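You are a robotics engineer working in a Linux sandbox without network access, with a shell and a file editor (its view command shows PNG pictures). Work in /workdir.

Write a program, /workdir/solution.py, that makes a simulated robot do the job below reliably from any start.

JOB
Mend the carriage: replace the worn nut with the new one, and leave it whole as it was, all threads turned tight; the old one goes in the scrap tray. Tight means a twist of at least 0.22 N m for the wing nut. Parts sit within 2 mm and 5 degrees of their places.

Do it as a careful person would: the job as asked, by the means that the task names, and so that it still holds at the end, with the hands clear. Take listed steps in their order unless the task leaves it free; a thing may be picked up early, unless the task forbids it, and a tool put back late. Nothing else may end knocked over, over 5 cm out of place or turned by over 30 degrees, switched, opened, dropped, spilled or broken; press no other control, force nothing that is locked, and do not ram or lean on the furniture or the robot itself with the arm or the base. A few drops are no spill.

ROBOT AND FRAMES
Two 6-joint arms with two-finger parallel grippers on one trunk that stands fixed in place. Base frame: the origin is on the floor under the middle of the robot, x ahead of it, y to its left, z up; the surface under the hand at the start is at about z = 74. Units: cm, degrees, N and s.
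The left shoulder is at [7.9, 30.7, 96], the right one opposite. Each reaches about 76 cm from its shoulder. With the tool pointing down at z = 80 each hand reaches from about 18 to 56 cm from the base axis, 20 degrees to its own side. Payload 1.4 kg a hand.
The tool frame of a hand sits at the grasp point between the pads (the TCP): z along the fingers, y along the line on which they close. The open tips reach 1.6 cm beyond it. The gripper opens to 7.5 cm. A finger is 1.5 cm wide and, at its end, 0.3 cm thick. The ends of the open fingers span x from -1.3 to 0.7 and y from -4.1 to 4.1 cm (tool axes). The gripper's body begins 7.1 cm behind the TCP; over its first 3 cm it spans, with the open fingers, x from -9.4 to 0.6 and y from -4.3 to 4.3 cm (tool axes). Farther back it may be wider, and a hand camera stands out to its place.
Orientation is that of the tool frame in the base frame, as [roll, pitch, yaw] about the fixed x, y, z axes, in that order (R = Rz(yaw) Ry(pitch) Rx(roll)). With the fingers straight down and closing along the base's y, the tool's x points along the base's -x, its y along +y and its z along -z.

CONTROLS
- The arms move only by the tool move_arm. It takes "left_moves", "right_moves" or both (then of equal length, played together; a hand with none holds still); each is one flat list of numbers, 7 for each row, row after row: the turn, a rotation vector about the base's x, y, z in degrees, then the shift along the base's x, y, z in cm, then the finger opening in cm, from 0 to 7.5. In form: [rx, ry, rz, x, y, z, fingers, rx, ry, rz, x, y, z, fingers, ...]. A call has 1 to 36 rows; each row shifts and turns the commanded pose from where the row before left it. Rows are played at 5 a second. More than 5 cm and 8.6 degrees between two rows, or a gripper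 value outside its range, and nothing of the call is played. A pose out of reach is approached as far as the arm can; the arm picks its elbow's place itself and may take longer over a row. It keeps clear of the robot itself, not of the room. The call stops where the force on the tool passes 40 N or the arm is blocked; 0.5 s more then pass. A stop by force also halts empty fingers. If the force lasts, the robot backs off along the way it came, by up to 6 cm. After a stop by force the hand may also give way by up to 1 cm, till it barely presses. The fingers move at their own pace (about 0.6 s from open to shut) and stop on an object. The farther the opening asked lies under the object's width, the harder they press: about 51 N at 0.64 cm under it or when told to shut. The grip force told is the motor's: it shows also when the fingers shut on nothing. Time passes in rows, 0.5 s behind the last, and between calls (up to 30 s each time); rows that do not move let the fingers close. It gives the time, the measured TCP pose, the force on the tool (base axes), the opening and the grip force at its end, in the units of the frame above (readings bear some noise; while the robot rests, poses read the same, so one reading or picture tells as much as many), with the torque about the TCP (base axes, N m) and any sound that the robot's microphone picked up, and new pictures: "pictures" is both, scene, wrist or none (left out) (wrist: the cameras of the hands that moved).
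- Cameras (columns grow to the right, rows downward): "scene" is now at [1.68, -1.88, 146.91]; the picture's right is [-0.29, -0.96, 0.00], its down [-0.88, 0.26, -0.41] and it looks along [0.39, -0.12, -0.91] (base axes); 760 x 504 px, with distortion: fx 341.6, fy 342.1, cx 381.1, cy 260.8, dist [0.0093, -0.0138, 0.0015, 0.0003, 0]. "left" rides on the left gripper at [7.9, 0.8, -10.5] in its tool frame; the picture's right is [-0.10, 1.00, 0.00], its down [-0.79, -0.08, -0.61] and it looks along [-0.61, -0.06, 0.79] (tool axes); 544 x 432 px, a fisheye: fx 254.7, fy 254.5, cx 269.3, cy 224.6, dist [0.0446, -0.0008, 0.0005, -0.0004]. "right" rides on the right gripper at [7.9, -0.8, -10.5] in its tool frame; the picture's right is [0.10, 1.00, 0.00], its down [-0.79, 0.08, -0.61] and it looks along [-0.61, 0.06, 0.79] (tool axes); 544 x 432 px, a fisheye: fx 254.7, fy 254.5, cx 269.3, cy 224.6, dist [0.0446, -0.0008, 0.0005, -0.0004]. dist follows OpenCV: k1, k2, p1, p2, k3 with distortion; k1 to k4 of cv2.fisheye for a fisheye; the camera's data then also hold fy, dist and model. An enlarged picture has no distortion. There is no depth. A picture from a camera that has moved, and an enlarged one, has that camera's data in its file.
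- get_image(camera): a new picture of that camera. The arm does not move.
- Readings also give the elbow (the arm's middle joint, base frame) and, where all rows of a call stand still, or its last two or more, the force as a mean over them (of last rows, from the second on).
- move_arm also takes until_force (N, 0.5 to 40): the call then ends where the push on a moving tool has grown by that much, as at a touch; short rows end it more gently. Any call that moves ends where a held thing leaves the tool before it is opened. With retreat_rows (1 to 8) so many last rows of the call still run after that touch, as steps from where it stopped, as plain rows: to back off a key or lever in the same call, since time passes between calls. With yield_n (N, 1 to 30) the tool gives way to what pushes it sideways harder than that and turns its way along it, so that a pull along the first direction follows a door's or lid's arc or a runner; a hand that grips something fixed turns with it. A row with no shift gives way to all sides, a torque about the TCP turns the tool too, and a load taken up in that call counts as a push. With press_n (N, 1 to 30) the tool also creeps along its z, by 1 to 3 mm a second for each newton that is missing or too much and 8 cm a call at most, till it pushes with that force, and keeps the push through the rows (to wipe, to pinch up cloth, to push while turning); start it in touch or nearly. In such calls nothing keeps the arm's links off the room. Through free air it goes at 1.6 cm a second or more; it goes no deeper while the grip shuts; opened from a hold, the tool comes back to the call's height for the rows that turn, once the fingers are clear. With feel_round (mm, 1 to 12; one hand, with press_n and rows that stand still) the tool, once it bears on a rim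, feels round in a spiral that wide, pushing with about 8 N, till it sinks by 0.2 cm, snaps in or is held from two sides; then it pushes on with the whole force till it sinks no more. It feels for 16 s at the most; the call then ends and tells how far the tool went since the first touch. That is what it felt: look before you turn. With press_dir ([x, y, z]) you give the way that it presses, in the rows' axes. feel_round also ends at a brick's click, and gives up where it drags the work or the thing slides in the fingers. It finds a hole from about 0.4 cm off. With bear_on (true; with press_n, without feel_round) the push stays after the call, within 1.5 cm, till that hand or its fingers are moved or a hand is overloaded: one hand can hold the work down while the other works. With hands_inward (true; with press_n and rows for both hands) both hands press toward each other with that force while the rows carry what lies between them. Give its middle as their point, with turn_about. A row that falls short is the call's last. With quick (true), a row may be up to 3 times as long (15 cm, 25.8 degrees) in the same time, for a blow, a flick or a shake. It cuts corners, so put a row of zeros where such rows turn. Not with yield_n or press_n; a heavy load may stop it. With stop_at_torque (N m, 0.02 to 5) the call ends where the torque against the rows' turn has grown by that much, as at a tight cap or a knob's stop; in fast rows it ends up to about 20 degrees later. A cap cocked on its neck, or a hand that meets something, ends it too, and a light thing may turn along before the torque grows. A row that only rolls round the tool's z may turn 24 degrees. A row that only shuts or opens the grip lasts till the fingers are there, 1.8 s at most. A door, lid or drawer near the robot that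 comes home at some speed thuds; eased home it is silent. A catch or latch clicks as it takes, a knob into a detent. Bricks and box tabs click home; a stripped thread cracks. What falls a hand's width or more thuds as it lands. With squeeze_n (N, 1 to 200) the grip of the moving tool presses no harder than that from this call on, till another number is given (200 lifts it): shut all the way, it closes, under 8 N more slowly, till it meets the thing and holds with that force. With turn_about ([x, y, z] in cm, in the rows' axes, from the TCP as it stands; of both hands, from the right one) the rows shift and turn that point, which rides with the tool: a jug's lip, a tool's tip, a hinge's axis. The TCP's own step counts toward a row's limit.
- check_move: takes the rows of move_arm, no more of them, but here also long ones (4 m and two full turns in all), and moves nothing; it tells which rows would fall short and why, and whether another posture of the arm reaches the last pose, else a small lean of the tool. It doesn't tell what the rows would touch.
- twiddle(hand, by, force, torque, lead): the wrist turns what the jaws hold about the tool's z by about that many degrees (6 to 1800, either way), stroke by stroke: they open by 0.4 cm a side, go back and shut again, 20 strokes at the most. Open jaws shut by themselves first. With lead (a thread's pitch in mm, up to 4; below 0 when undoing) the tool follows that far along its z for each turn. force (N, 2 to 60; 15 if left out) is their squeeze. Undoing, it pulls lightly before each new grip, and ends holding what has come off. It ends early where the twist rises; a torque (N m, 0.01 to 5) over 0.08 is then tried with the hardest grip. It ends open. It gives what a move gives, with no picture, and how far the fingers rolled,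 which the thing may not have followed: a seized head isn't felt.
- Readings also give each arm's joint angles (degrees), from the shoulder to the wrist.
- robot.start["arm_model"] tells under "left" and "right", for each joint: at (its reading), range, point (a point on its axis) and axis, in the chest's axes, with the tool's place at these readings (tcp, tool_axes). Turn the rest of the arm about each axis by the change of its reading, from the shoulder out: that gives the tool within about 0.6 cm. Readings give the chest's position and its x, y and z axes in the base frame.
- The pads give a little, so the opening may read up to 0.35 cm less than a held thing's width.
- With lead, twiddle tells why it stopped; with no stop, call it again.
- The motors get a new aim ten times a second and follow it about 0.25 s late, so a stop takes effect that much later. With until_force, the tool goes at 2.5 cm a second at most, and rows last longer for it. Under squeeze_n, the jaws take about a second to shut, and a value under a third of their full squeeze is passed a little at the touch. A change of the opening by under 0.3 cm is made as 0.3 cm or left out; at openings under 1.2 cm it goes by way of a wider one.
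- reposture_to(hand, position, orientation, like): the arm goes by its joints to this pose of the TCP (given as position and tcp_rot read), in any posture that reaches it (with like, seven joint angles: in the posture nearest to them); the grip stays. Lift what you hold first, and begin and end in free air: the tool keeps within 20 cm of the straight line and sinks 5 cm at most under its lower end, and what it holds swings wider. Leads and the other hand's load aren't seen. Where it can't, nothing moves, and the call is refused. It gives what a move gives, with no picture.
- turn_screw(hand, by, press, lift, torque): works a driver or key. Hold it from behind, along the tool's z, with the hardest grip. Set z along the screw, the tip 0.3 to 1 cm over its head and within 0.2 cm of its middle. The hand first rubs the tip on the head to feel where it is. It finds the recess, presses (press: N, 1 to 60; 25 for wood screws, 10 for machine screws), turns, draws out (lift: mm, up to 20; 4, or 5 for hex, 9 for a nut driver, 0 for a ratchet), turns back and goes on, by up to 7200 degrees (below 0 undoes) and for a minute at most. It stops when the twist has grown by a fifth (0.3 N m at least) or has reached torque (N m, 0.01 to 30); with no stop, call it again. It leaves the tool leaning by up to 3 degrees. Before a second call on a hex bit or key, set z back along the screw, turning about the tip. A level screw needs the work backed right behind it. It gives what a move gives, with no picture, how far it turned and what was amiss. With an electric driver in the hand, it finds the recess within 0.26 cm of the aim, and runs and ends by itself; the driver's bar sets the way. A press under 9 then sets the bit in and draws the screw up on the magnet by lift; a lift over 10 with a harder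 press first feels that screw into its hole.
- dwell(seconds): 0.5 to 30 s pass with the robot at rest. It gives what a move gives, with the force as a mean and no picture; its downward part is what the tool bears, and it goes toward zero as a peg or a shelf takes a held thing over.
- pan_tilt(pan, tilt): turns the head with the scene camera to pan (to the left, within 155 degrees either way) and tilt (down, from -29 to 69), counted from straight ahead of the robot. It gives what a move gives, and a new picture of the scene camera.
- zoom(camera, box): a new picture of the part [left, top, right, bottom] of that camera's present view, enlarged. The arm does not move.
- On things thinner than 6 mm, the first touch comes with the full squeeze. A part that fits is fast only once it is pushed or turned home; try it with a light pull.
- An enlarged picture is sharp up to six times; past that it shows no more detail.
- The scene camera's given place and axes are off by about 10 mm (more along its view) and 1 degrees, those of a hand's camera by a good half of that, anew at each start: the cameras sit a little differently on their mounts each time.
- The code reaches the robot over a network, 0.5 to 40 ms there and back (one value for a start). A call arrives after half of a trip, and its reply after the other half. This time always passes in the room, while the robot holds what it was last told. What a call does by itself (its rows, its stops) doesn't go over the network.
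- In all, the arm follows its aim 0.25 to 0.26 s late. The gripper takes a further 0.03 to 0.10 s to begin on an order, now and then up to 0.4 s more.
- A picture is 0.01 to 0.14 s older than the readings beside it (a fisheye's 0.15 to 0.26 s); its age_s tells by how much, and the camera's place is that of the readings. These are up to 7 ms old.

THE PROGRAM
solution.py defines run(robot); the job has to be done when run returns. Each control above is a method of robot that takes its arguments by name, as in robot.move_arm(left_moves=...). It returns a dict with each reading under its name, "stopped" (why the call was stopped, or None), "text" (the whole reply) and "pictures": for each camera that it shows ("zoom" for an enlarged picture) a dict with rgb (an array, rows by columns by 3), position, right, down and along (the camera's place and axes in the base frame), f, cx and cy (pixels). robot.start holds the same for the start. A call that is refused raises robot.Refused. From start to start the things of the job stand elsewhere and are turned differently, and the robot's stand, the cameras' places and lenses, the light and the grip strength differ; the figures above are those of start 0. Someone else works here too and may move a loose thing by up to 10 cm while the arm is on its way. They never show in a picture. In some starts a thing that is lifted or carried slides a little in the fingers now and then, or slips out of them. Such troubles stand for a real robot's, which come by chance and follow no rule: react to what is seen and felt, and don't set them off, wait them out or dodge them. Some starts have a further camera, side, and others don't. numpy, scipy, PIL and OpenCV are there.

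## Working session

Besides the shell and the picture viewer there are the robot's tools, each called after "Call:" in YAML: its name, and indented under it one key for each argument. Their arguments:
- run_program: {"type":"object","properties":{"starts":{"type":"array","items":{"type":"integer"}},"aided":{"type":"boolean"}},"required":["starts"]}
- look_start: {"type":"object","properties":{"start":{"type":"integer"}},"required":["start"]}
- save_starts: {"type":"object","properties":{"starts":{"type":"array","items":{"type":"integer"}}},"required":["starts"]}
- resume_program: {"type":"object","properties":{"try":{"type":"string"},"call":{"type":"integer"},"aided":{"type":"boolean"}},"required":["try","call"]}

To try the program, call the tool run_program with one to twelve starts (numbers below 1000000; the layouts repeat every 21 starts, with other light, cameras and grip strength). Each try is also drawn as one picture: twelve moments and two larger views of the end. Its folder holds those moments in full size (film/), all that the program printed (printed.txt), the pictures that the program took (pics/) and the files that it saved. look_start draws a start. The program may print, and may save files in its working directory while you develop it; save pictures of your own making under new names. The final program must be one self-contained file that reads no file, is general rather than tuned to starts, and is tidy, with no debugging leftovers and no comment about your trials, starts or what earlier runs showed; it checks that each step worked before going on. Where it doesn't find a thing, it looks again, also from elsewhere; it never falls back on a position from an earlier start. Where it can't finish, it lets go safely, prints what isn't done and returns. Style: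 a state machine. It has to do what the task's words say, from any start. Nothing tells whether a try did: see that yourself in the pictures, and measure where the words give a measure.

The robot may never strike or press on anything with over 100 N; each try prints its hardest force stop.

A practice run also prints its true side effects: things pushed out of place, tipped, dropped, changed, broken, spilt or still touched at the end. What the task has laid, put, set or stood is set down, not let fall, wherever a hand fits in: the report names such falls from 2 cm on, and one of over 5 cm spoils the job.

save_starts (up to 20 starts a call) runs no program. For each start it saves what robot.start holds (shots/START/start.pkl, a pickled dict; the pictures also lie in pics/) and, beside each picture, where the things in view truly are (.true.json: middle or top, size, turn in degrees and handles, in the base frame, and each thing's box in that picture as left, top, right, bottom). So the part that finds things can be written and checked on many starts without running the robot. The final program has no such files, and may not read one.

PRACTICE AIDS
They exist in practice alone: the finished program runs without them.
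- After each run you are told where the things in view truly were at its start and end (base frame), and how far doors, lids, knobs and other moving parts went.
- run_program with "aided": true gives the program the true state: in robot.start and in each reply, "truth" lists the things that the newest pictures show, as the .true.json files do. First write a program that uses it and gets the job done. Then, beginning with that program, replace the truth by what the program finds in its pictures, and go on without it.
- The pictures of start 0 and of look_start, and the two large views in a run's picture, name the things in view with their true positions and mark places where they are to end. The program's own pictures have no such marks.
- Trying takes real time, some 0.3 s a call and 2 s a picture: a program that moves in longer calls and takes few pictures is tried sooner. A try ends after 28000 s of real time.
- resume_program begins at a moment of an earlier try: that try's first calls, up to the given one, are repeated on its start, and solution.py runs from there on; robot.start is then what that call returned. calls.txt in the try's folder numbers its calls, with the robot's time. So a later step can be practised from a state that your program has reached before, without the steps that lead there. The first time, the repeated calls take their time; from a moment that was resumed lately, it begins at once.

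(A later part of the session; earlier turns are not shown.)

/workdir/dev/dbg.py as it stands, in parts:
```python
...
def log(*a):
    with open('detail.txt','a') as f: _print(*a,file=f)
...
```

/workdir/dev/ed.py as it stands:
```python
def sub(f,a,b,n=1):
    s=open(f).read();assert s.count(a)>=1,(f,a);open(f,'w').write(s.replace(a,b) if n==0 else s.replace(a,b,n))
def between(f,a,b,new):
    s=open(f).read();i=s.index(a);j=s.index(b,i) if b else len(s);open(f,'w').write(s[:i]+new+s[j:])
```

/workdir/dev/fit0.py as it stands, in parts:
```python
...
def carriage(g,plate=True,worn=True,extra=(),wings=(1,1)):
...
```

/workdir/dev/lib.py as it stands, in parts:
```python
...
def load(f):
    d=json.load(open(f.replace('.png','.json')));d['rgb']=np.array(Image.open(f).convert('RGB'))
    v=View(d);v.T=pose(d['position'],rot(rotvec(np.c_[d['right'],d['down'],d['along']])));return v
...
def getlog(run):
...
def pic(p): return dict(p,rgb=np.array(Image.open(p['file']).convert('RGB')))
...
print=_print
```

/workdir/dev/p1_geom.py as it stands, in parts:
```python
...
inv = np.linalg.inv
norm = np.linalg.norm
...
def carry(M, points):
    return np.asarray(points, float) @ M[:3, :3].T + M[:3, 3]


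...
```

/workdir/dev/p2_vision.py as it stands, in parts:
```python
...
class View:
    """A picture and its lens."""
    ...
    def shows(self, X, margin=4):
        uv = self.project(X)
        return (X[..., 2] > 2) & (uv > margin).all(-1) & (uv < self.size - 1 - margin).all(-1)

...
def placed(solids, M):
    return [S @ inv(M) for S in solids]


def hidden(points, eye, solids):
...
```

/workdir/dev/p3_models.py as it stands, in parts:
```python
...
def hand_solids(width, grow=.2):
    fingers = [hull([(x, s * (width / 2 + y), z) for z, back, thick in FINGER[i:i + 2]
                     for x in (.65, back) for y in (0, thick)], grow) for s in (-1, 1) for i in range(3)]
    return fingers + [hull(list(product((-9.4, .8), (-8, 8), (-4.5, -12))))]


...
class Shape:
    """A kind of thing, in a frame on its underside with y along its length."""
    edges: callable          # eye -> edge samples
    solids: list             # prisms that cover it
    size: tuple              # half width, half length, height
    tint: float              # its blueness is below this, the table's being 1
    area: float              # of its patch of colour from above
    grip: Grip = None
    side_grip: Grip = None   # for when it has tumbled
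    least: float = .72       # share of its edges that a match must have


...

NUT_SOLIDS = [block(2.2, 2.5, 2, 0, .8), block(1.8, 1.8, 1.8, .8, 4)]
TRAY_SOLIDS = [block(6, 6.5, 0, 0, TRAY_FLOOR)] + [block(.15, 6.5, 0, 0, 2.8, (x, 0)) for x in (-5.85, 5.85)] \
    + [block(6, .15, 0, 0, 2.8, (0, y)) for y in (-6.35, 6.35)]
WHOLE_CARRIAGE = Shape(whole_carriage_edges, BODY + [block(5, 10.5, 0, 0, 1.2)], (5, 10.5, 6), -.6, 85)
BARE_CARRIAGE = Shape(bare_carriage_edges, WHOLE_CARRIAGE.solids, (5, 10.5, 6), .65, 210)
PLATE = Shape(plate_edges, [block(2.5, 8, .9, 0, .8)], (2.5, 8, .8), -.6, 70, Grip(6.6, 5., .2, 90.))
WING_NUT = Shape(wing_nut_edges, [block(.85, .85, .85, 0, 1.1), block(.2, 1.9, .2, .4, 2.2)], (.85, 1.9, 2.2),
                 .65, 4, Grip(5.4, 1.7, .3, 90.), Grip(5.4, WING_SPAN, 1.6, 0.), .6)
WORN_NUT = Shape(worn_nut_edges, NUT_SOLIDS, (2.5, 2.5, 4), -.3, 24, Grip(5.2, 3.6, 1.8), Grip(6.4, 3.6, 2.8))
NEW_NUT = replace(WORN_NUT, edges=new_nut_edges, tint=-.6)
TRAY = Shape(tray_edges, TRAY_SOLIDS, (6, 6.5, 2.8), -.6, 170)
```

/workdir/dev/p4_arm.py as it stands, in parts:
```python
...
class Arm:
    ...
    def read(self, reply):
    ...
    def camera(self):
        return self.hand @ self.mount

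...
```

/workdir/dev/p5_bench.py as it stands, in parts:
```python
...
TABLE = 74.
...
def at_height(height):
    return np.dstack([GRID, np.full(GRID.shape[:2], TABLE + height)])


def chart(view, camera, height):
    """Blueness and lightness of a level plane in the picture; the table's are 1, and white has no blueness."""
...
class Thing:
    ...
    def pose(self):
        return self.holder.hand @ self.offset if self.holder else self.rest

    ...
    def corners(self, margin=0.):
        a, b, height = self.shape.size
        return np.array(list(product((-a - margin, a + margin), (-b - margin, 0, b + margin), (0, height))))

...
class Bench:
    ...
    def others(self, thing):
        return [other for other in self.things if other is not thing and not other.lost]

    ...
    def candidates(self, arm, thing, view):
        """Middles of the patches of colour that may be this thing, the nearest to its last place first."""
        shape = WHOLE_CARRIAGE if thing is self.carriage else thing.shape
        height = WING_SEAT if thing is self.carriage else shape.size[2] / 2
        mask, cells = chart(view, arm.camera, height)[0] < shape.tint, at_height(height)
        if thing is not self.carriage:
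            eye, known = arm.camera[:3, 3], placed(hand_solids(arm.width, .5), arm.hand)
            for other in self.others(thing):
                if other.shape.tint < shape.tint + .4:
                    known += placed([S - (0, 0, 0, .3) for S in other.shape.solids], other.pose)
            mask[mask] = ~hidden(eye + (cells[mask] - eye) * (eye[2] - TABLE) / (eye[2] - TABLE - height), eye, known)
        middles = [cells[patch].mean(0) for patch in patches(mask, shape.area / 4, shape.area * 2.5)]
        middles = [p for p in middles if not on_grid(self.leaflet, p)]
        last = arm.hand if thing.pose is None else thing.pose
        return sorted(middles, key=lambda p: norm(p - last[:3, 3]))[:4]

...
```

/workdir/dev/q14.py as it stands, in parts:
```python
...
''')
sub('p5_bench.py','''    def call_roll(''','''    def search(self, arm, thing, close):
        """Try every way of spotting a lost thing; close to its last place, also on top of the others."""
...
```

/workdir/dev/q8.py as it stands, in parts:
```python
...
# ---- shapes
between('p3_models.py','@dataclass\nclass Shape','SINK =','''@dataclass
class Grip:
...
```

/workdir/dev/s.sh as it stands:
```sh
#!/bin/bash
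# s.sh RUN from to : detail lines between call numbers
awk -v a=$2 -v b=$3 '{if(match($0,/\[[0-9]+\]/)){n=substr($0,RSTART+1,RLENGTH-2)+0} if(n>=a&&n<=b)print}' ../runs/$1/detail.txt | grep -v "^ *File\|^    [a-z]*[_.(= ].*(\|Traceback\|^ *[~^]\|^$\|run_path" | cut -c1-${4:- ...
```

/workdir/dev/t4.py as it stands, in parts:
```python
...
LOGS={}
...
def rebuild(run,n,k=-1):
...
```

```bash
cd /workdir/dev && ./s.sh 037_start192 17 260 | grep -v "INSERT\|carriage\|  TB" | awk '!/wing nut [0-9]+ 0\.[0-4]/' | cut -c1-150 | head -70
```

```text
  [30] l wing nut 74 0.63 [-7.46 11.27  1.26] h-103.3 t115.1  [([41.3, 9.2, 74.7], -16.0, 119)]
PLAN wing nut (-78.0, 'left', 48, -108, '[33.84 13.84 76.24] h45.0 t150.0')
  [34] l wing nut 76 0.54 [-7.75 10.79  0.92] h-107.0 t109.9  [([41.3, 9.2, 74.7], -16.0, 119)]
  setback in recover the wing nut is not where it was 34
  [45] l wing nut 66 0.53 [-1.5   7.71  4.18] h-135.9 t0.9  [([41.3, 9.2, 74.7], -16.0, 119)]
  [46] l wing nut 99 0.81 [-7.44 11.27  1.29] h-106.9 t119.7  [([41.3, 9.2, 74.7], -16.0, 119)]
PLAN wing nut (-78.0, 'left', 48, -107, '[33.84 13.84 76.24] h45.0 t150.0')
  setback in recover the wing nut is not where it was 50
  [61] l wing nut 80 0.62 [-1.67  7.68  4.04] h-132.8 t1.0  [([41.3, 9.2, 74.7], -16.0, 119)]
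  [62] l wing nut 84 0.70 [-7.36 11.24  1.04] h-104.8 t115.6  [([41.3, 9.2, 74.7], -16.0, 119)]
PLAN wing nut (-78.0, 'left', 48, -108, '[33.84 13.84 76.24] h45.0 t150.0')
  [66] l wing nut 96 0.64 [-7.52 11.21  1.18] h-105.4 t119.1  [([41.3, 9.2, 74.7], -16.0, 119)]
  [69] l wing nut 89 0.62 [-7.57 11.11  1.17] h-105.4 t119.6  [([41.3, 9.2, 74.7], -16.0, 119)]
  [75] l wing nut 73 0.58 [-7.75 11.04  1.76] h-102.6 t118.6 held, slid [-0.41  1.    1.93 -0.1  -0.01 -0.14] [([41.1, 9.2, 75.3], -16.0, 118)]
  [76] l wing nut 73 0.58 [-7.75 11.03  1.76] h-102.6 t118.6 held, slid [-0.4   1.06  1.98 -0.11 -0.01 -0.15] [([41.1, 9.2, 75.3], -16.0, 118)]
  [91] l wing nut 108 0.82 [-13.66  17.44  -0.15] h52.3 t0.3  [([34.8, 14.5, 75.1], 142.0, 0)]
  recovered at 91 [34.4  13.89 74.  ] h52.1 t0.0 [([34.8, 14.5, 75.1], 142.0, 0)]
  [94] l wing nut 110 0.83 [-13.78  17.53  -0.01] h52.8 t0.5  [([34.8, 14.5, 75.1], 142.0, 0)]
  [97] l wing nut 104 0.79 [-13.86  17.53  -0.06] h51.9 t0.4  [([34.8, 14.5, 75.1], 142.0, 0)]
  [103] l wing nut 85 0.91 [-14.    17.76   0.6 ] h52.6 t0.5 held, slid [-0.01 -0.48  0.32  0.02  0.04  0.03] [([34.6, 14.6, 75.6], 142.0, 1)]
DROP 1 wing nut at call 105 from [-12.36  -4.7    4.47] h44.2 t35.3
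  [114] r wing nut 109 0.96 [-12.1   -4.76   0.12] h44.4 t2.9  [([36.5, -7.8, 75.1], 133.0, 0)]
  recovered at 114 [35.91 -8.33 74.12] h44.2 t2.9 [([36.5, -7.8, 75.1], 133.0, 0)]
  [120] l wing nut 83 0.73 [-12.05  -4.69   0.09] h42.2 t1.4  [([36.5, -7.8, 75.1], 133.0, 0)]
  [123] l wing nut 79 0.73 [-12.01  -4.76   0.05] h42.2 t0.5  [([36.5, -7.8, 75.1], 133.0, 0)]
  [131] l wing nut 77 0.83 [-11.95  -4.78   0.82] h43.0 t0.7 held, slid [-0.23  0.21  0.92  0.01 -0.03 -0.01] [([36.5, -7.8, 75.8], 133.0, 0)]
DROP 2 wing nut at call 133 from [-12.33  -5.8    4.37] h40.3 t34.9
  [143] r wing nut 70 0.55 [-4.18  0.85  1.38] h-25.4 t2.5  [([37.4, -6.6, 74.8], 162.0, 90)]
  [149] r wing nut 67 0.51 [-4.16  1.13  1.26] h-26.0 t0.5  [([37.4, -6.6, 74.8], 162.0, 90)]
  [155] r wing nut 69 0.54 [-3.85  1.11  1.29] h-29.5 t1.0  [([37.4, -6.6, 74.8], 162.0, 90)]
  [166] l wing nut 74 0.51 [ -0.29 -15.33  -0.03] h-19.2 t0.6  [([49.3, -20.2, 75.1], -168.0, 0)]
  [168] l wing nut 70 0.63 [ -0.59 -13.61   1.06] h4.0 t57.2  [([49.3, -20.2, 75.1], -168.0, 0)]
PLAN wing nut (-60.0, 'right', -18, -39, '[ 33.1  -17.77  76.26] h-30.0 t138.0')
  setback in recover the wing nut is not where it was 174
  [181] r wing nut 11 0.65 [ 1.94 -4.34  1.25] h-49.0 t2.2  [([49.3, -20.2, 75.1], -168.0, 0)]
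  [208] l wing nut 55 0.64 [ -3.72 -33.81   0.01] h11.0 t0.4  [([49.3, -20.2, 75.1], -168.0, 0)]
  recovered at 208 [ 44.18 -37.4   74.  ] h10.7 t0.0 [([49.3, -20.2, 75.1], -168.0, 0)]
  setback the wing nut is not where it was 214
  [226] r wing nut 41 0.51 [ -2.91 -39.49   0.54] h34.3 t4.1  [([49.3, -20.2, 75.1], -168.0, 0)]
  [227] r wing nut 74 0.53 [ -3.25 -30.37   2.61] h-42.9 t1.0  [([49.3, -20.2, 75.1], -168.0, 0)]
  [233] r wing nut 39 0.57 [ -3.14 -36.95   0.46] h14.8 t7.7  [([49.3, -20.2, 75.1], -168.0, 0)]
  [235] r wing nut 47 0.51 [ 4.26 16.45  2.39] h33.5 t123.0  [([37.4, -6.6, 74.8], 162.0, 90)]
  [251] l wing nut 60 0.71 [ -3.7  -33.79  -0.  ] h10.6 t0.3  [([49.3, -20.2, 75.1], -168.0, 0)]
  setback the wing nut is not where it was 257
```

```bash
cd /workdir/dev && cat > q15.py <<'E'
exec(open('ed.py').read())
sub('p3_models.py',"    tint: float              # its blueness is below this, the table's being 1\n","    tint: tuple              # range of its blueness, the table's being 1\n")
sub('p3_models.py','(5, 10.5, 6), -.6, 85)','(5, 10.5, 6), ORANGE, 85)')
sub('p3_models.py','(5, 10.5, 6), .65, 210)','(5, 10.5, 6), GREY, 210)')
sub('p3_models.py','(2.5, 8, .8), -.6, 70','(2.5, 8, .8), ORANGE, 70')
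sub('p3_models.py','                 .65, 4, Grip','                 GREY, 4, Grip')
sub('p3_models.py','(2.5, 2.5, 4), -.3, 24','(2.5, 2.5, 4), BROWN, 24')
sub('p3_models.py','tint=-.6','tint=ORANGE')
sub('p3_models.py','(6, 6.5, 2.8), -.6, 170','(6, 6.5, 2.8), ORANGE, 170')
sub('p3_models.py','NUT_SOLIDS = ','ORANGE, BROWN, GREY = (-np.inf, -.6), (-np.inf, -.3), (-.8, .65)\nNUT_SOLIDS = ')
sub('p5_bench.py','''        mask, cells = chart(view, arm.camera, height)[0] < shape.tint, at_height(height)
''','''        blueness, cells = chart(view, arm.camera, height)[0], at_height(height)
        mask = (shape.tint[0] < blueness) & (blueness < shape.tint[1])
''')
sub('p5_bench.py','if other.shape.tint < shape.tint + .4:','if (other.shape.tint == GREY) == (shape.tint == GREY):')
sub('p5_bench.py','        middles = [cells[patch]','        mask = cv2.medianBlur(mask.astype(np.uint8), 5)\n        middles = [cells[patch]')
E
python3 q15.py; cat > t24.py <<'E'
exec(open('t4.py').read().split("if __name__")[0])
from collections import Counter
res=Counter();shown=[]
for run in sorted(os.path.basename(d) for p in sys.argv[1:] for d in glob.glob('/workdir/runs/'+p)):
    LOGS.clear();log=getlog(run);S=pickle.load(open(f'/workdir/runs/{run}/sights.pkl','rb'));ns={s['n'] for s in S}
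    for n,(name,kw,r) in enumerate(log):
        if name=='get_image' and n-1 in ns and log[n-1][1]['camera']==kw['camera']:
            b,a,t,s,v,_=rebuild(run,n-1);view=View(pic(list(r['pictures'].values())[0]))
            if b.carriage.lost: continue
            for th in b.things[1:]:
                if th.lost or th is a.load or abs(th.pose[2,3]-TABLE)>.1: continue
                mid=carry(th.pose,(0,0,th.shape.size[2]/2));X=carry(inv(a.camera)@th.pose,th.corners())
                bl=placed(hand_solids(a.width,1),a.hand)+[S_ for o in b.others(th) for S_ in placed(o.shape.solids,o.pose)]
                if not view.shows(X,15).all() or hidden(carry(th.pose,th.corners())+[0,0,.1],a.camera[:3,3],bl).any() or norm(X.mean(0))>40 or norm(X.mean(0))>2.5*(a.camera[2,3]-74): continue
                c=b.candidates(a,th,view);d=[norm(p-mid) for p in c];tol=3 if th.shape.area>50 else 1.2
                hit=any(x<tol for x in d);res[th.name,hit]+=1;res[th.name,'false']+=sum(x>=tol for x in d)
                if not hit: print(run,n,th.name,np.round(d,1),'dist',round(norm(X.mean(0))))
print(sorted(res.items(),key=str))
E
python3 t24.py '032_*' '031_*' 2>&1 | tail -40
```

```text
031_start126 160 new nut [1.5] dist 30
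031_start135 384 new nut [] dist 27
[(('keeper plate', 'false'), np.int64(0)), (('keeper plate', True), 3), (('new nut', 'false'), np.int64(18)), (('new nut', False), 2), (('new nut', True), 37), (('scrap tray', 'false'), np.int64(1)), (('scrap tray', True), 4), (('wing nut', 'false'), np.int64(39)), (('wing nut', True), 43)]
```

```bash
cd /workdir/dev && ls && wc -l p*.py && cat p5_bench.py
```

```text
P.pkl
bak
build.py
core.py
d.sh
dbg.py
detail.txt
e1.py
e10.py
e11.py
e2.py
e3.py
e4.py
e5.py
e6.py
e7.py
e8.py
e9.py
ed.py
exp.py
fit0.py
g1.py
g2.py
g3.py
g4.py
g5.py
g6.py
g7.py
lib.py
m1.py
m2.py
mont.py
p1_geom.py
p2_vision.py
p3_models.py
p4_arm.py
p5_bench.py
p6_job.py
p7_states.py
q1.py
q10.py
q11.py
q12.py
q13.py
q14.py
q15.py
q2.py
q3.py
q4.py
q5.py
q6.py
q7.py
q8.py
q9.py
reach.py
rec.py
s.sh
t1.py
t10.py
t11.py
t12.py
t13.py
t14.py
t15.py
t16.py
t17.py
t18.py
t19.py
t2.py
t20.py
t21.py
t22.py
t23.py
t24.py
t3.py
t4.py
t5.py
t6.py
t7.py
t8.py
t9.py
tail.py
v1.py
v2.py
v3.py
v4.py
v5.py
v6.py
v7.py
v8.py
vis0.py
x1.py
x2.py
x3.py
x4.py
x5.py
  170 p1_geom.py
  229 p2_vision.py
  162 p3_models.py
  194 p4_arm.py
  385 p5_bench.py
  374 p6_job.py
  336 p7_states.py
 1850 total


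# ---------------------------------------------------------------- the things on the table

TABLE = 74.
TRUNK = 18.         # the robot's own body reaches this far forward
CELL = .25
GRID = np.stack(np.meshgrid(np.arange(TRUNK, 80, CELL), np.arange(-62, 56, CELL), indexing='ij'), -1)
UPRIGHT = spread(1.5, 1.5, 5, .5, .5, .5)
ANYHOW = spread(6, 6, 6, .5, .5, .5)
LOOSE = spread(10, 10, 20, 1.5, 1.5, 1.5)
ROUGH = spread(4, 4, 5, 3, 3, 3)
ON_STUD = spread(1.5, 1.5, 10, .05, .05, .3)
TUMBLED = 35        # degrees of tilt


def on_grid(layer, points):
    index = np.round((points[..., :2] - GRID[0, 0]) / CELL).astype(int)
    return layer[tuple(np.moveaxis(np.clip(index, 0, np.array(layer.shape) - 1), -1, 0))]


def at_height(height):
    return np.dstack([GRID, np.full(GRID.shape[:2], TABLE + height)])


def chart(view, camera, height):
    """Blueness and lightness of a level plane in the picture; the table's are 1, and white has no blueness."""
    X = carry(inv(camera), at_height(height))
    red, green, blue = np.moveaxis(view.colours(view.project(X)), -1, 0)
    seen = view.shows(X) & (red + green + blue > 30) & (norm(X, axis=-1) < 3 * (camera[2, 3] - TABLE))
    blueness = 2 * np.log((blue + 1) / (red + 1))
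    table = seen & (blueness > .3)
    if not table.any():
        raise Setback('the table is not in view')
    table &= blueness > np.percentile(blueness[table], 80) - .4
    return [np.where(seen, layer, np.nan)
            for layer in (1 + blueness - np.median(blueness[table]), green / np.median(green[table]))]


def patches(mask, low, high):
    """Connected parts of a chart's mask whose area lies between low and high."""
    count, labels, stats, _ = cv2.connectedComponentsWithStats(mask.astype(np.uint8))
    return [labels == i for i in range(1, count) if low < stats[i, cv2.CC_STAT_AREA] * CELL ** 2 < high]


class Thing:
    """A thing rests at a pose, rides in a hand at an offset, or is lost."""

    def __init__(self, name, shape):
        self.name, self.shape = name, shape
        self.rest, self.holder, self.offset, self.gap, self.lost = None, None, None, None, True

    @property
    def pose(self):
        return self.holder.hand @ self.offset if self.holder else self.rest

    @property
    def tumbled(self):
        return self.shape.side_grip is not None and self.rest is not None and tilt(self.rest) > TUMBLED

    @property
    def grip(self):
        return self.shape.side_grip if self.tumbled else self.shape.grip

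    def lay(self, M):
        if self.holder:
            self.holder.load = None
        self.rest, self.holder, self.lost = M, None, False

    def ride(self, arm):
        """The closing fingers have centred the thing and squared it to their pads."""
        offset = inv(arm.hand) @ self.pose
        middle, square = carry(offset, (0, 0, self.grip.height)), np.zeros(3)
        if self.grip.yaw is not None:
            across = (offset @ turn(z=self.grip.yaw))[:3, 1]
            square = np.degrees(np.cross(across * np.sign(across[1]), (0, 1, 0)))
        self.offset = pose(middle * (1, 0, 1)) @ turn(*square) @ pose(-middle) @ offset
        self.holder, self.gap, arm.load = arm, arm.width, self

    def headings(self, step):
        """Guesses at the heading of a lost thing; all of them look the same after half a turn."""
        return np.arange(-90, 90, step) + (0 if self.pose is None else heading(self.pose))

    def corners(self, margin=0.):
        a, b, height = self.shape.size
        return np.array(list(product((-a - margin, a + margin), (-b - margin, 0, b + margin), (0, height))))

    def grasp(self, M, yaw, lean, deeper=0.):
        """The tool's pose for a grip on this thing resting at M; the hand follows a small tilt of it."""
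        if self.tumbled:
            H = tool_at(carry(M, (0, 0, self.grip.height)), yaw, lean) @ shift(-.1, 0, -.8)
            return shift(z=max(0, TABLE + .1 - carry(H, hand_points(0))[:4, 2].min())) @ H
        upright, height = flat(M, M[2, 3]), self.grip.height - deeper + .5 * np.sin(np.radians(lean))
        return M @ inv(upright) @ tool_at(carry(upright, (0, 0, height)), yaw, lean) @ shift(-.1, 0, -1.6)


class Bench:
    """What the hands' cameras have shown of the table and the things on it."""

    def __init__(self):
        self.carriage, self.tray = Thing('carriage', WHOLE_CARRIAGE), Thing('scrap tray', TRAY)
        self.plate = Thing('keeper plate', PLATE)
        self.worn, self.new = Thing('worn nut', WORN_NUT), Thing('new nut', NEW_NUT)
        self.wings = [Thing('wing nut', WING_NUT) for _ in STUDS]
        self.things = [self.carriage, self.tray, self.plate, self.worn, self.new, *self.wings]
        self.free = np.zeros(GRID.shape[:2], bool)
        self.white = self.free.copy()
        self.leaflet = np.zeros(self.free.shape)

    def seat(self, thing):
        """Where a part belongs on the carriage."""
        if thing in self.wings:
            return self.carriage.pose @ shift(0, STUDS[self.wings.index(thing)], WING_SEAT)
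        return self.carriage.pose @ shift(z=PLATE_SEAT if thing is self.plate else NUT_SEAT)

    def height(self, thing):
        return thing.pose[2, 3] - self.seat(thing)[2, 3]

    def is_over_seat(self, thing, within=1.):
        return not thing.lost and norm((thing.pose - self.seat(thing))[:2, 3]) < within

    def is_seated(self, thing):
        return self.is_over_seat(thing, .25) and self.height(thing) < .25 and tilt(thing.pose) < 3

    def is_scrapped(self):
        if self.worn.lost or self.tray.lost:
            return False
        return np.abs((inv(self.tray.pose) @ self.worn.pose)[:3, 3]).max() < 4.5

    def others(self, thing):
        return [other for other in self.things if other is not thing and not other.lost]

    def heights(self, points, margin, but=None):
        """How high the things reach under these points."""
        top = np.where(points[..., 0] < TRUNK, 25, on_grid(self.leaflet, points)) + TABLE
        for thing in self.others(but):
            if not thing.holder:
                X = carry(inv(flat(thing.pose, 0)), points)
                for S in thing.shape.solids:
                    inside = (X @ S[:-2, :3].T + S[:-2, 3]).max(-1) < margin
                    top = np.maximum(top, inside * (thing.pose[2, 3] - S[-2, 3] + SINK))
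        return top

    def map(self, arm, view):
        """Note the bare table, and the leaflet as a slope that rises from its front edge."""
        blueness, lightness = chart(view, arm.camera, 0)
        self.free |= blueness > .75
        self.white |= (np.abs(blueness) < .5) & (lightness > 1.4) & (GRID[..., 0] > 30)
        self.leaflet[:] = 0
        unknown = self.heights(at_height(0), 3.) == TABLE
        outline = np.zeros(self.free.shape, np.uint8)
        for patch in patches(self.white & ~self.free & unknown, 25, np.inf):
            cv2.fillConvexPoly(outline, cv2.convexHull(cv2.findNonZero(patch.astype(np.uint8))), 1)
        outline = cv2.dilate(outline & ~self.free, cv2.getStructuringElement(cv2.MORPH_ELLIPSE, (15, 15)))
        self.leaflet = outline * np.minimum(2 + 2.75 * CELL * np.cumsum(outline, axis=0), 27)

    def sight(self, arm, thing, guesses, offsets, doubt, view=None, least=None):
        """Fit the thing's edges near one of the guessed poses, moved by one of the offsets."""
        doffsets = offsets  # DEV
        step = max(np.diff(np.unique(offsets)).max(initial=0), .05)
        if view is None:
            reach = np.abs(offsets).max()
            view = arm.zoom(np.vstack([carry(M, thing.corners(reach)) for M in guesses]), 10)
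        to_camera = inv(arm.camera)
        blockers = placed(hand_solids(arm.width), inv(arm.mount))
        for other in self.others(thing):
            blockers += placed(other.shape.solids, to_camera @ other.pose)
        gap = float(np.clip(.7 * step * view.f[0] / norm((to_camera @ guesses[0])[:3, 3]), 2, 8))
        model, offsets = thing.shape.edges, offsets @ to_camera[:3, :3].T
        best = fit(view, to_camera @ guesses[0], model, doubt, (10, 6, 4, 3, 3), blockers)
        starts = [to_camera @ M for M in guesses]
        for _ in range(1 + (thing is self.new)):
            if best.share > .92 and best.count >= 50:
                break
            for M in scan(view, starts, offsets, model, gap, blockers, keep=3 + len(starts) // 200):
                match = fit(view, M, model, doubt, (round(3 * gap) + 2, round(1.5 * gap) + 2, 4, 3, 3), blockers)
                best = max(best, match, key=lambda match: match.count * match.share)
            starts, offsets = [best.M @ turn(z=angle) for angle in sweep(90, 6)], lattice(.05, .05, .05, .05)
        dsight(self, arm, thing, guesses, doffsets, doubt, view, best)  # DEV
        return best if best.share > (least or thing.shape.least) and best.count >= 30 else None

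    def see_carriage(self, arm, view=None):
        """Correct the arm's filter by the carriage, if enough of it is in view."""
        C = self.carriage.pose
        X = carry(inv(arm.camera) @ C, self.carriage.corners())
        shown = arm.lens.shows(X).sum()
        eye = (inv(C) @ arm.camera)[:3, 3]
        if shown < 4 or norm(eye) > 48 or eye[2] < WING_SEAT + .35 * norm(eye[:2]):
            return False
        match = self.sight(arm, self.carriage, [C], lattice(.2, .8, .8), UPRIGHT, view)
        if not (match and norm((arm.camera @ match.M - C)[:3, 3]) < (1.5 if match.share > .85 else .5)):
            guesses = [C @ turn(z=angle) for angle in sweep(4, 4)]
            match = shown >= 8 and self.search_carriage(arm, guesses, lattice(.4, 3.2, 3.2, 2.4))
        if match:
            arm.learn(C, match)
        return bool(match)

    def search_carriage(self, arm, guesses, offsets):
        """A rough match, which a closer picture has to bear out."""
        rough = self.sight(arm, self.carriage, guesses, offsets, ROUGH, least=.45)
        if rough:
            guesses = [arm.camera @ pose(stretch * rough.M[:3, 3]) @ rough.M for stretch in sweep(.12, .03)]
            match = self.sight(arm, self.carriage, guesses, lattice(.2, .8, .8, .4), ROUGH, least=.83)
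            if match and match.count > 80 and tilt(arm.camera @ match.M) < 12:
                return match
        return None

    def cover(self, covered):
        """Count the plate's outline among the carriage's edges while it lies on its seat."""
        self.carriage.shape = BARE_CARRIAGE
        if covered:
            plate = flat(inv(self.carriage.pose) @ self.plate.pose, PLATE_SEAT)
            self.carriage.shape = replace(BARE_CARRIAGE, edges=partial(whole_carriage_edges, plate=plate))

    def accept(self, arm, thing, match, least=.82):
        """Take a match for the thing at rest, if it is one: upright on a level surface, or clearly seen on one."""
        if not match:
            return False
        M = arm.camera @ match.M
        if any(other.shape is thing.shape and norm((other.pose - M)[:2, 3]) < 1.5 for other in self.others(thing)):
            return False
        floor = TABLE if thing is self.tray else float(self.heights(M[:3, 3], 0, thing))
        if tilt(M) < 6 and abs(M[2, 3] - floor) < 1.2 and floor < TABLE + .5:
            arm.learn(flat(M, floor), match, loose=True)
            thing.lay(flat(arm.camera @ match.M, floor))
            return True
        X = carry(M, thing.corners(-.6))
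        supported = X[:, 2].min() > TABLE - 2 and (X[:, 2] - self.heights(X, .5, thing)).min() < 1
        if supported and match.share > least and match.count > 45:
            thing.lay(M)
            return True
        return False

    def see_again(self, arm, thing):
        """Measure a thing close to where it was last known to rest."""
        guesses = [spin(thing.pose, angle) for angle in sweep(8, 8)]
        if tilt(thing.pose) > 8:
            match = self.sight(arm, thing, guesses, lattice(.15, 1.5, 1.5, 1.2), LOOSE, least=.55)
            return self.accept(arm, thing, match, 0)
        if self.is_over_seat(thing):
            return self.see_near_seat(arm, thing, max(1., 2 * self.height(thing)))
        return any(self.accept(arm, thing, self.sight(arm, thing, guesses, offsets, UPRIGHT), 0)
                   for offsets in (lattice(.1, 1, 1), lattice(.15, 2.4, 2.4)))

    def see_near_seat(self, arm, thing, rise):
        """Measure a part that lies on the carriage, up to rise over its seat."""
        low = flat(thing.pose, self.seat(thing)[2, 3] + rise / 2)
        match = self.sight(arm, thing, [low @ turn(z=angle) for angle in sweep(5, 5)],
                           lattice(.1, .3, .3, rise / 2), UPRIGHT)
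        if match:
            thing.lay(arm.camera @ match.M)
        return bool(match)

    def see_on_stud(self, arm, wing):
        """Measure a wing nut's angle and height on its stud."""
        seat = self.seat(wing)
        view = arm.zoom(carry(seat, lattice(4, 4, 4)), 25)
        if not self.see_carriage(arm, view):
            self.see_plate_again(arm)
        guesses = [seat @ shift(z=.4) @ turn(z=angle) for angle in range(0, 180, 6)]
        for play in (0, .16):
            match = self.sight(arm, wing, guesses, lattice(.08, play, play, .56), ON_STUD, view)
            if match:
                wing.lay(arm.camera @ match.M)
                return True
        return False

    def see_plate_again(self, arm):
        """The plate may have shifted within its play."""
        self.cover(False)
        if self.see_carriage(arm):
            self.see_near_seat(arm, self.plate, .2)
        self.cover(True)

    def see_held(self, arm):
        """Measure how the load sits in the fingers."""
        thing, grip = arm.load, arm.hand @ shift(z=1.2)
        for turns, reach in ((sweep(12, 4), .6), (sweep(40, 5), 1.2)):
            guesses = [grip @ turn(y=angle) @ inv(grip) @ thing.pose for angle in turns]
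            match = self.sight(arm, thing, guesses, lattice(.1, reach, 0, reach) @ arm.hand[:3, :3].T, ANYHOW)
            if match:
                thing.offset = arm.mount @ match.M
                return True
        return False

    def candidates(self, arm, thing, view):
        """Middles of the patches of colour that may be this thing, the nearest to its last place first."""
        shape = WHOLE_CARRIAGE if thing is self.carriage else thing.shape
        height = WING_SEAT if thing is self.carriage else shape.size[2] / 2
        blueness, cells = chart(view, arm.camera, height)[0], at_height(height)
        mask = (shape.tint[0] < blueness) & (blueness < shape.tint[1])
        if thing is not self.carriage:
            eye, known = arm.camera[:3, 3], placed(hand_solids(arm.width, .5), arm.hand)
            for other in self.others(thing):
                if (other.shape.tint == GREY) == (shape.tint == GREY):
                    known += placed([S - (0, 0, 0, .3) for S in other.shape.solids], other.pose)
            mask[mask] = ~hidden(eye + (cells[mask] - eye) * (eye[2] - TABLE) / (eye[2] - TABLE - height), eye, known)
        mask = cv2.medianBlur(mask.astype(np.uint8), 5)
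        middles = [cells[patch].mean(0) for patch in patches(mask, shape.area / 4, shape.area * 2.5)]
        middles = [p for p in middles if not on_grid(self.leaflet, p)]
        last = arm.hand if thing.pose is None else thing.pose
        return sorted(middles, key=lambda p: norm(p - last[:3, 3]))[:4]

    def spot(self, arm, thing, view):
        """Search a wide picture for a loose thing that stands on the table."""
        step, reach = (.4, 3.2) if thing.shape.area > 50 else (.15, 1.5)
        for x, y, _ in self.candidates(arm, thing, view):
            guesses = [shift(x, y, TABLE) @ turn(z=angle) for angle in thing.headings(10)]
            if self.accept(arm, thing, self.sight(arm, thing, guesses, lattice(step, reach, reach), UPRIGHT)):
                return True
        return False

    def spot_tumbled(self, arm, thing, view):
        """Search a wide picture for a part that leans on something or lies on its side."""
        half, flat_part = thing.shape.size[2] / 2, thing is self.plate
        turns = [R @ turn(z=angle) for R in attitudes(45 if flat_part else 180)
                 for angle in thing.headings(10 if flat_part else 20)]
        offsets = lattice(.4, 2, 2) if flat_part else lattice(.15, .9, .9)
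        for middle in self.candidates(arm, thing, view)[:2]:
            ray = middle + np.linspace(.4, 0, 30)[:, None] * (arm.camera[:3, 3] - middle)
            middle = ray[ray[:, 2] < self.heights(ray, 0, thing) + half + .7][0]
            guesses = [pose(middle) @ R @ shift(z=-half) for R in turns]
            if self.accept(arm, thing, self.sight(arm, thing, guesses, offsets, LOOSE), 0):
                return True
        return False

    def spot_on_seat(self, arm, thing):
        """See if a lost part has dropped back to where it belongs."""
        seat = self.seat(thing)
        if thing is self.tray or norm((thing.pose - seat)[:2, 3]) > 12:
            return False
        if thing in self.wings:
            return self.see_on_stud(arm, thing)
        guesses = [seat @ shift(z=1) @ turn(z=angle) for angle in sweep(10, 5)]
        match = self.sight(arm, thing, guesses, lattice(.2, 1.2, 1.2, 1.2), ANYHOW)
        if match and match.share > .85:
            thing.lay(arm.camera @ match.M)
        return not thing.lost

    def spot_on_top(self, arm, thing):
        """Search the level tops of the other things round a lost thing's last place."""
        places = lattice(CELL, 11, 11) + flat(thing.pose, 0)[:3, 3]
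        floors = self.heights(places, 0, thing)
        for floor, count in zip(*np.unique(floors, return_counts=True)):
            if TABLE < floor < TABLE + 5 and count * CELL ** 2 > 15:
                level = places[floors == floor]
                middle = level[np.argmin(norm(level - level.mean(0), axis=1))]
                guesses = [pose(middle) @ shift(z=floor) @ turn(z=angle) for angle in thing.headings(12)]
                if self.accept(arm, thing, self.sight(arm, thing, guesses, level - middle, ANYHOW)):
                    return True
        return False

    def search(self, arm, thing, close):
        """Try every way of spotting a lost thing; close to its last place, also on top of the others."""
        self.see_carriage(arm)
        view = arm.look()
        return (close and self.spot_on_seat(arm, thing) or self.spot(arm, thing, view)
                or close and self.spot_on_top(arm, thing)
                or thing is not self.tray and self.spot_tumbled(arm, thing, view))

    def call_roll(self, arm):
        """Notice a thing that has been moved by the bare table in its place."""
        view = arm.look()
        for thing in self.others(arm.load):
            if abs(thing.pose[2, 3] - TABLE) < .1:
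                blueness = chart(view, arm.camera, thing.shape.size[2] / 2)[0]
                if (on_grid(blueness, carry(thing.pose, lattice(CELL, 1.5, 1.5))) > .75).all():
                    thing.lost = True
                    raise Setback(f'the {thing.name} has been moved')

    def spot_carriage(self, arm):
        """Search a wide picture for the carriage while the camera's pose is still rough."""
        eye = arm.camera[:3, 3]
        for middle in self.candidates(arm, self.carriage, arm.look()):
            guesses = [pose(middle + stretch * (middle - eye)) @ shift(z=-WING_SEAT) @ turn(z=angle)
                       for stretch in sweep(.14, .07) for angle in range(-90, 90, 6)]
            match = self.search_carriage(arm, guesses, lattice(.6, 4.2, 4.2))
            if match:
                if self.carriage.lost:
                    self.carriage.lay(flat(arm.camera @ match.M, TABLE))
                    for part in (self.plate, self.worn, *self.wings):
                        part.lay(self.seat(part))
                flip = round(heading(inv(self.carriage.pose) @ arm.camera @ match.M) / 180) * 180
                arm.learn(self.carriage.pose @ turn(z=flip), match)
                return
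```

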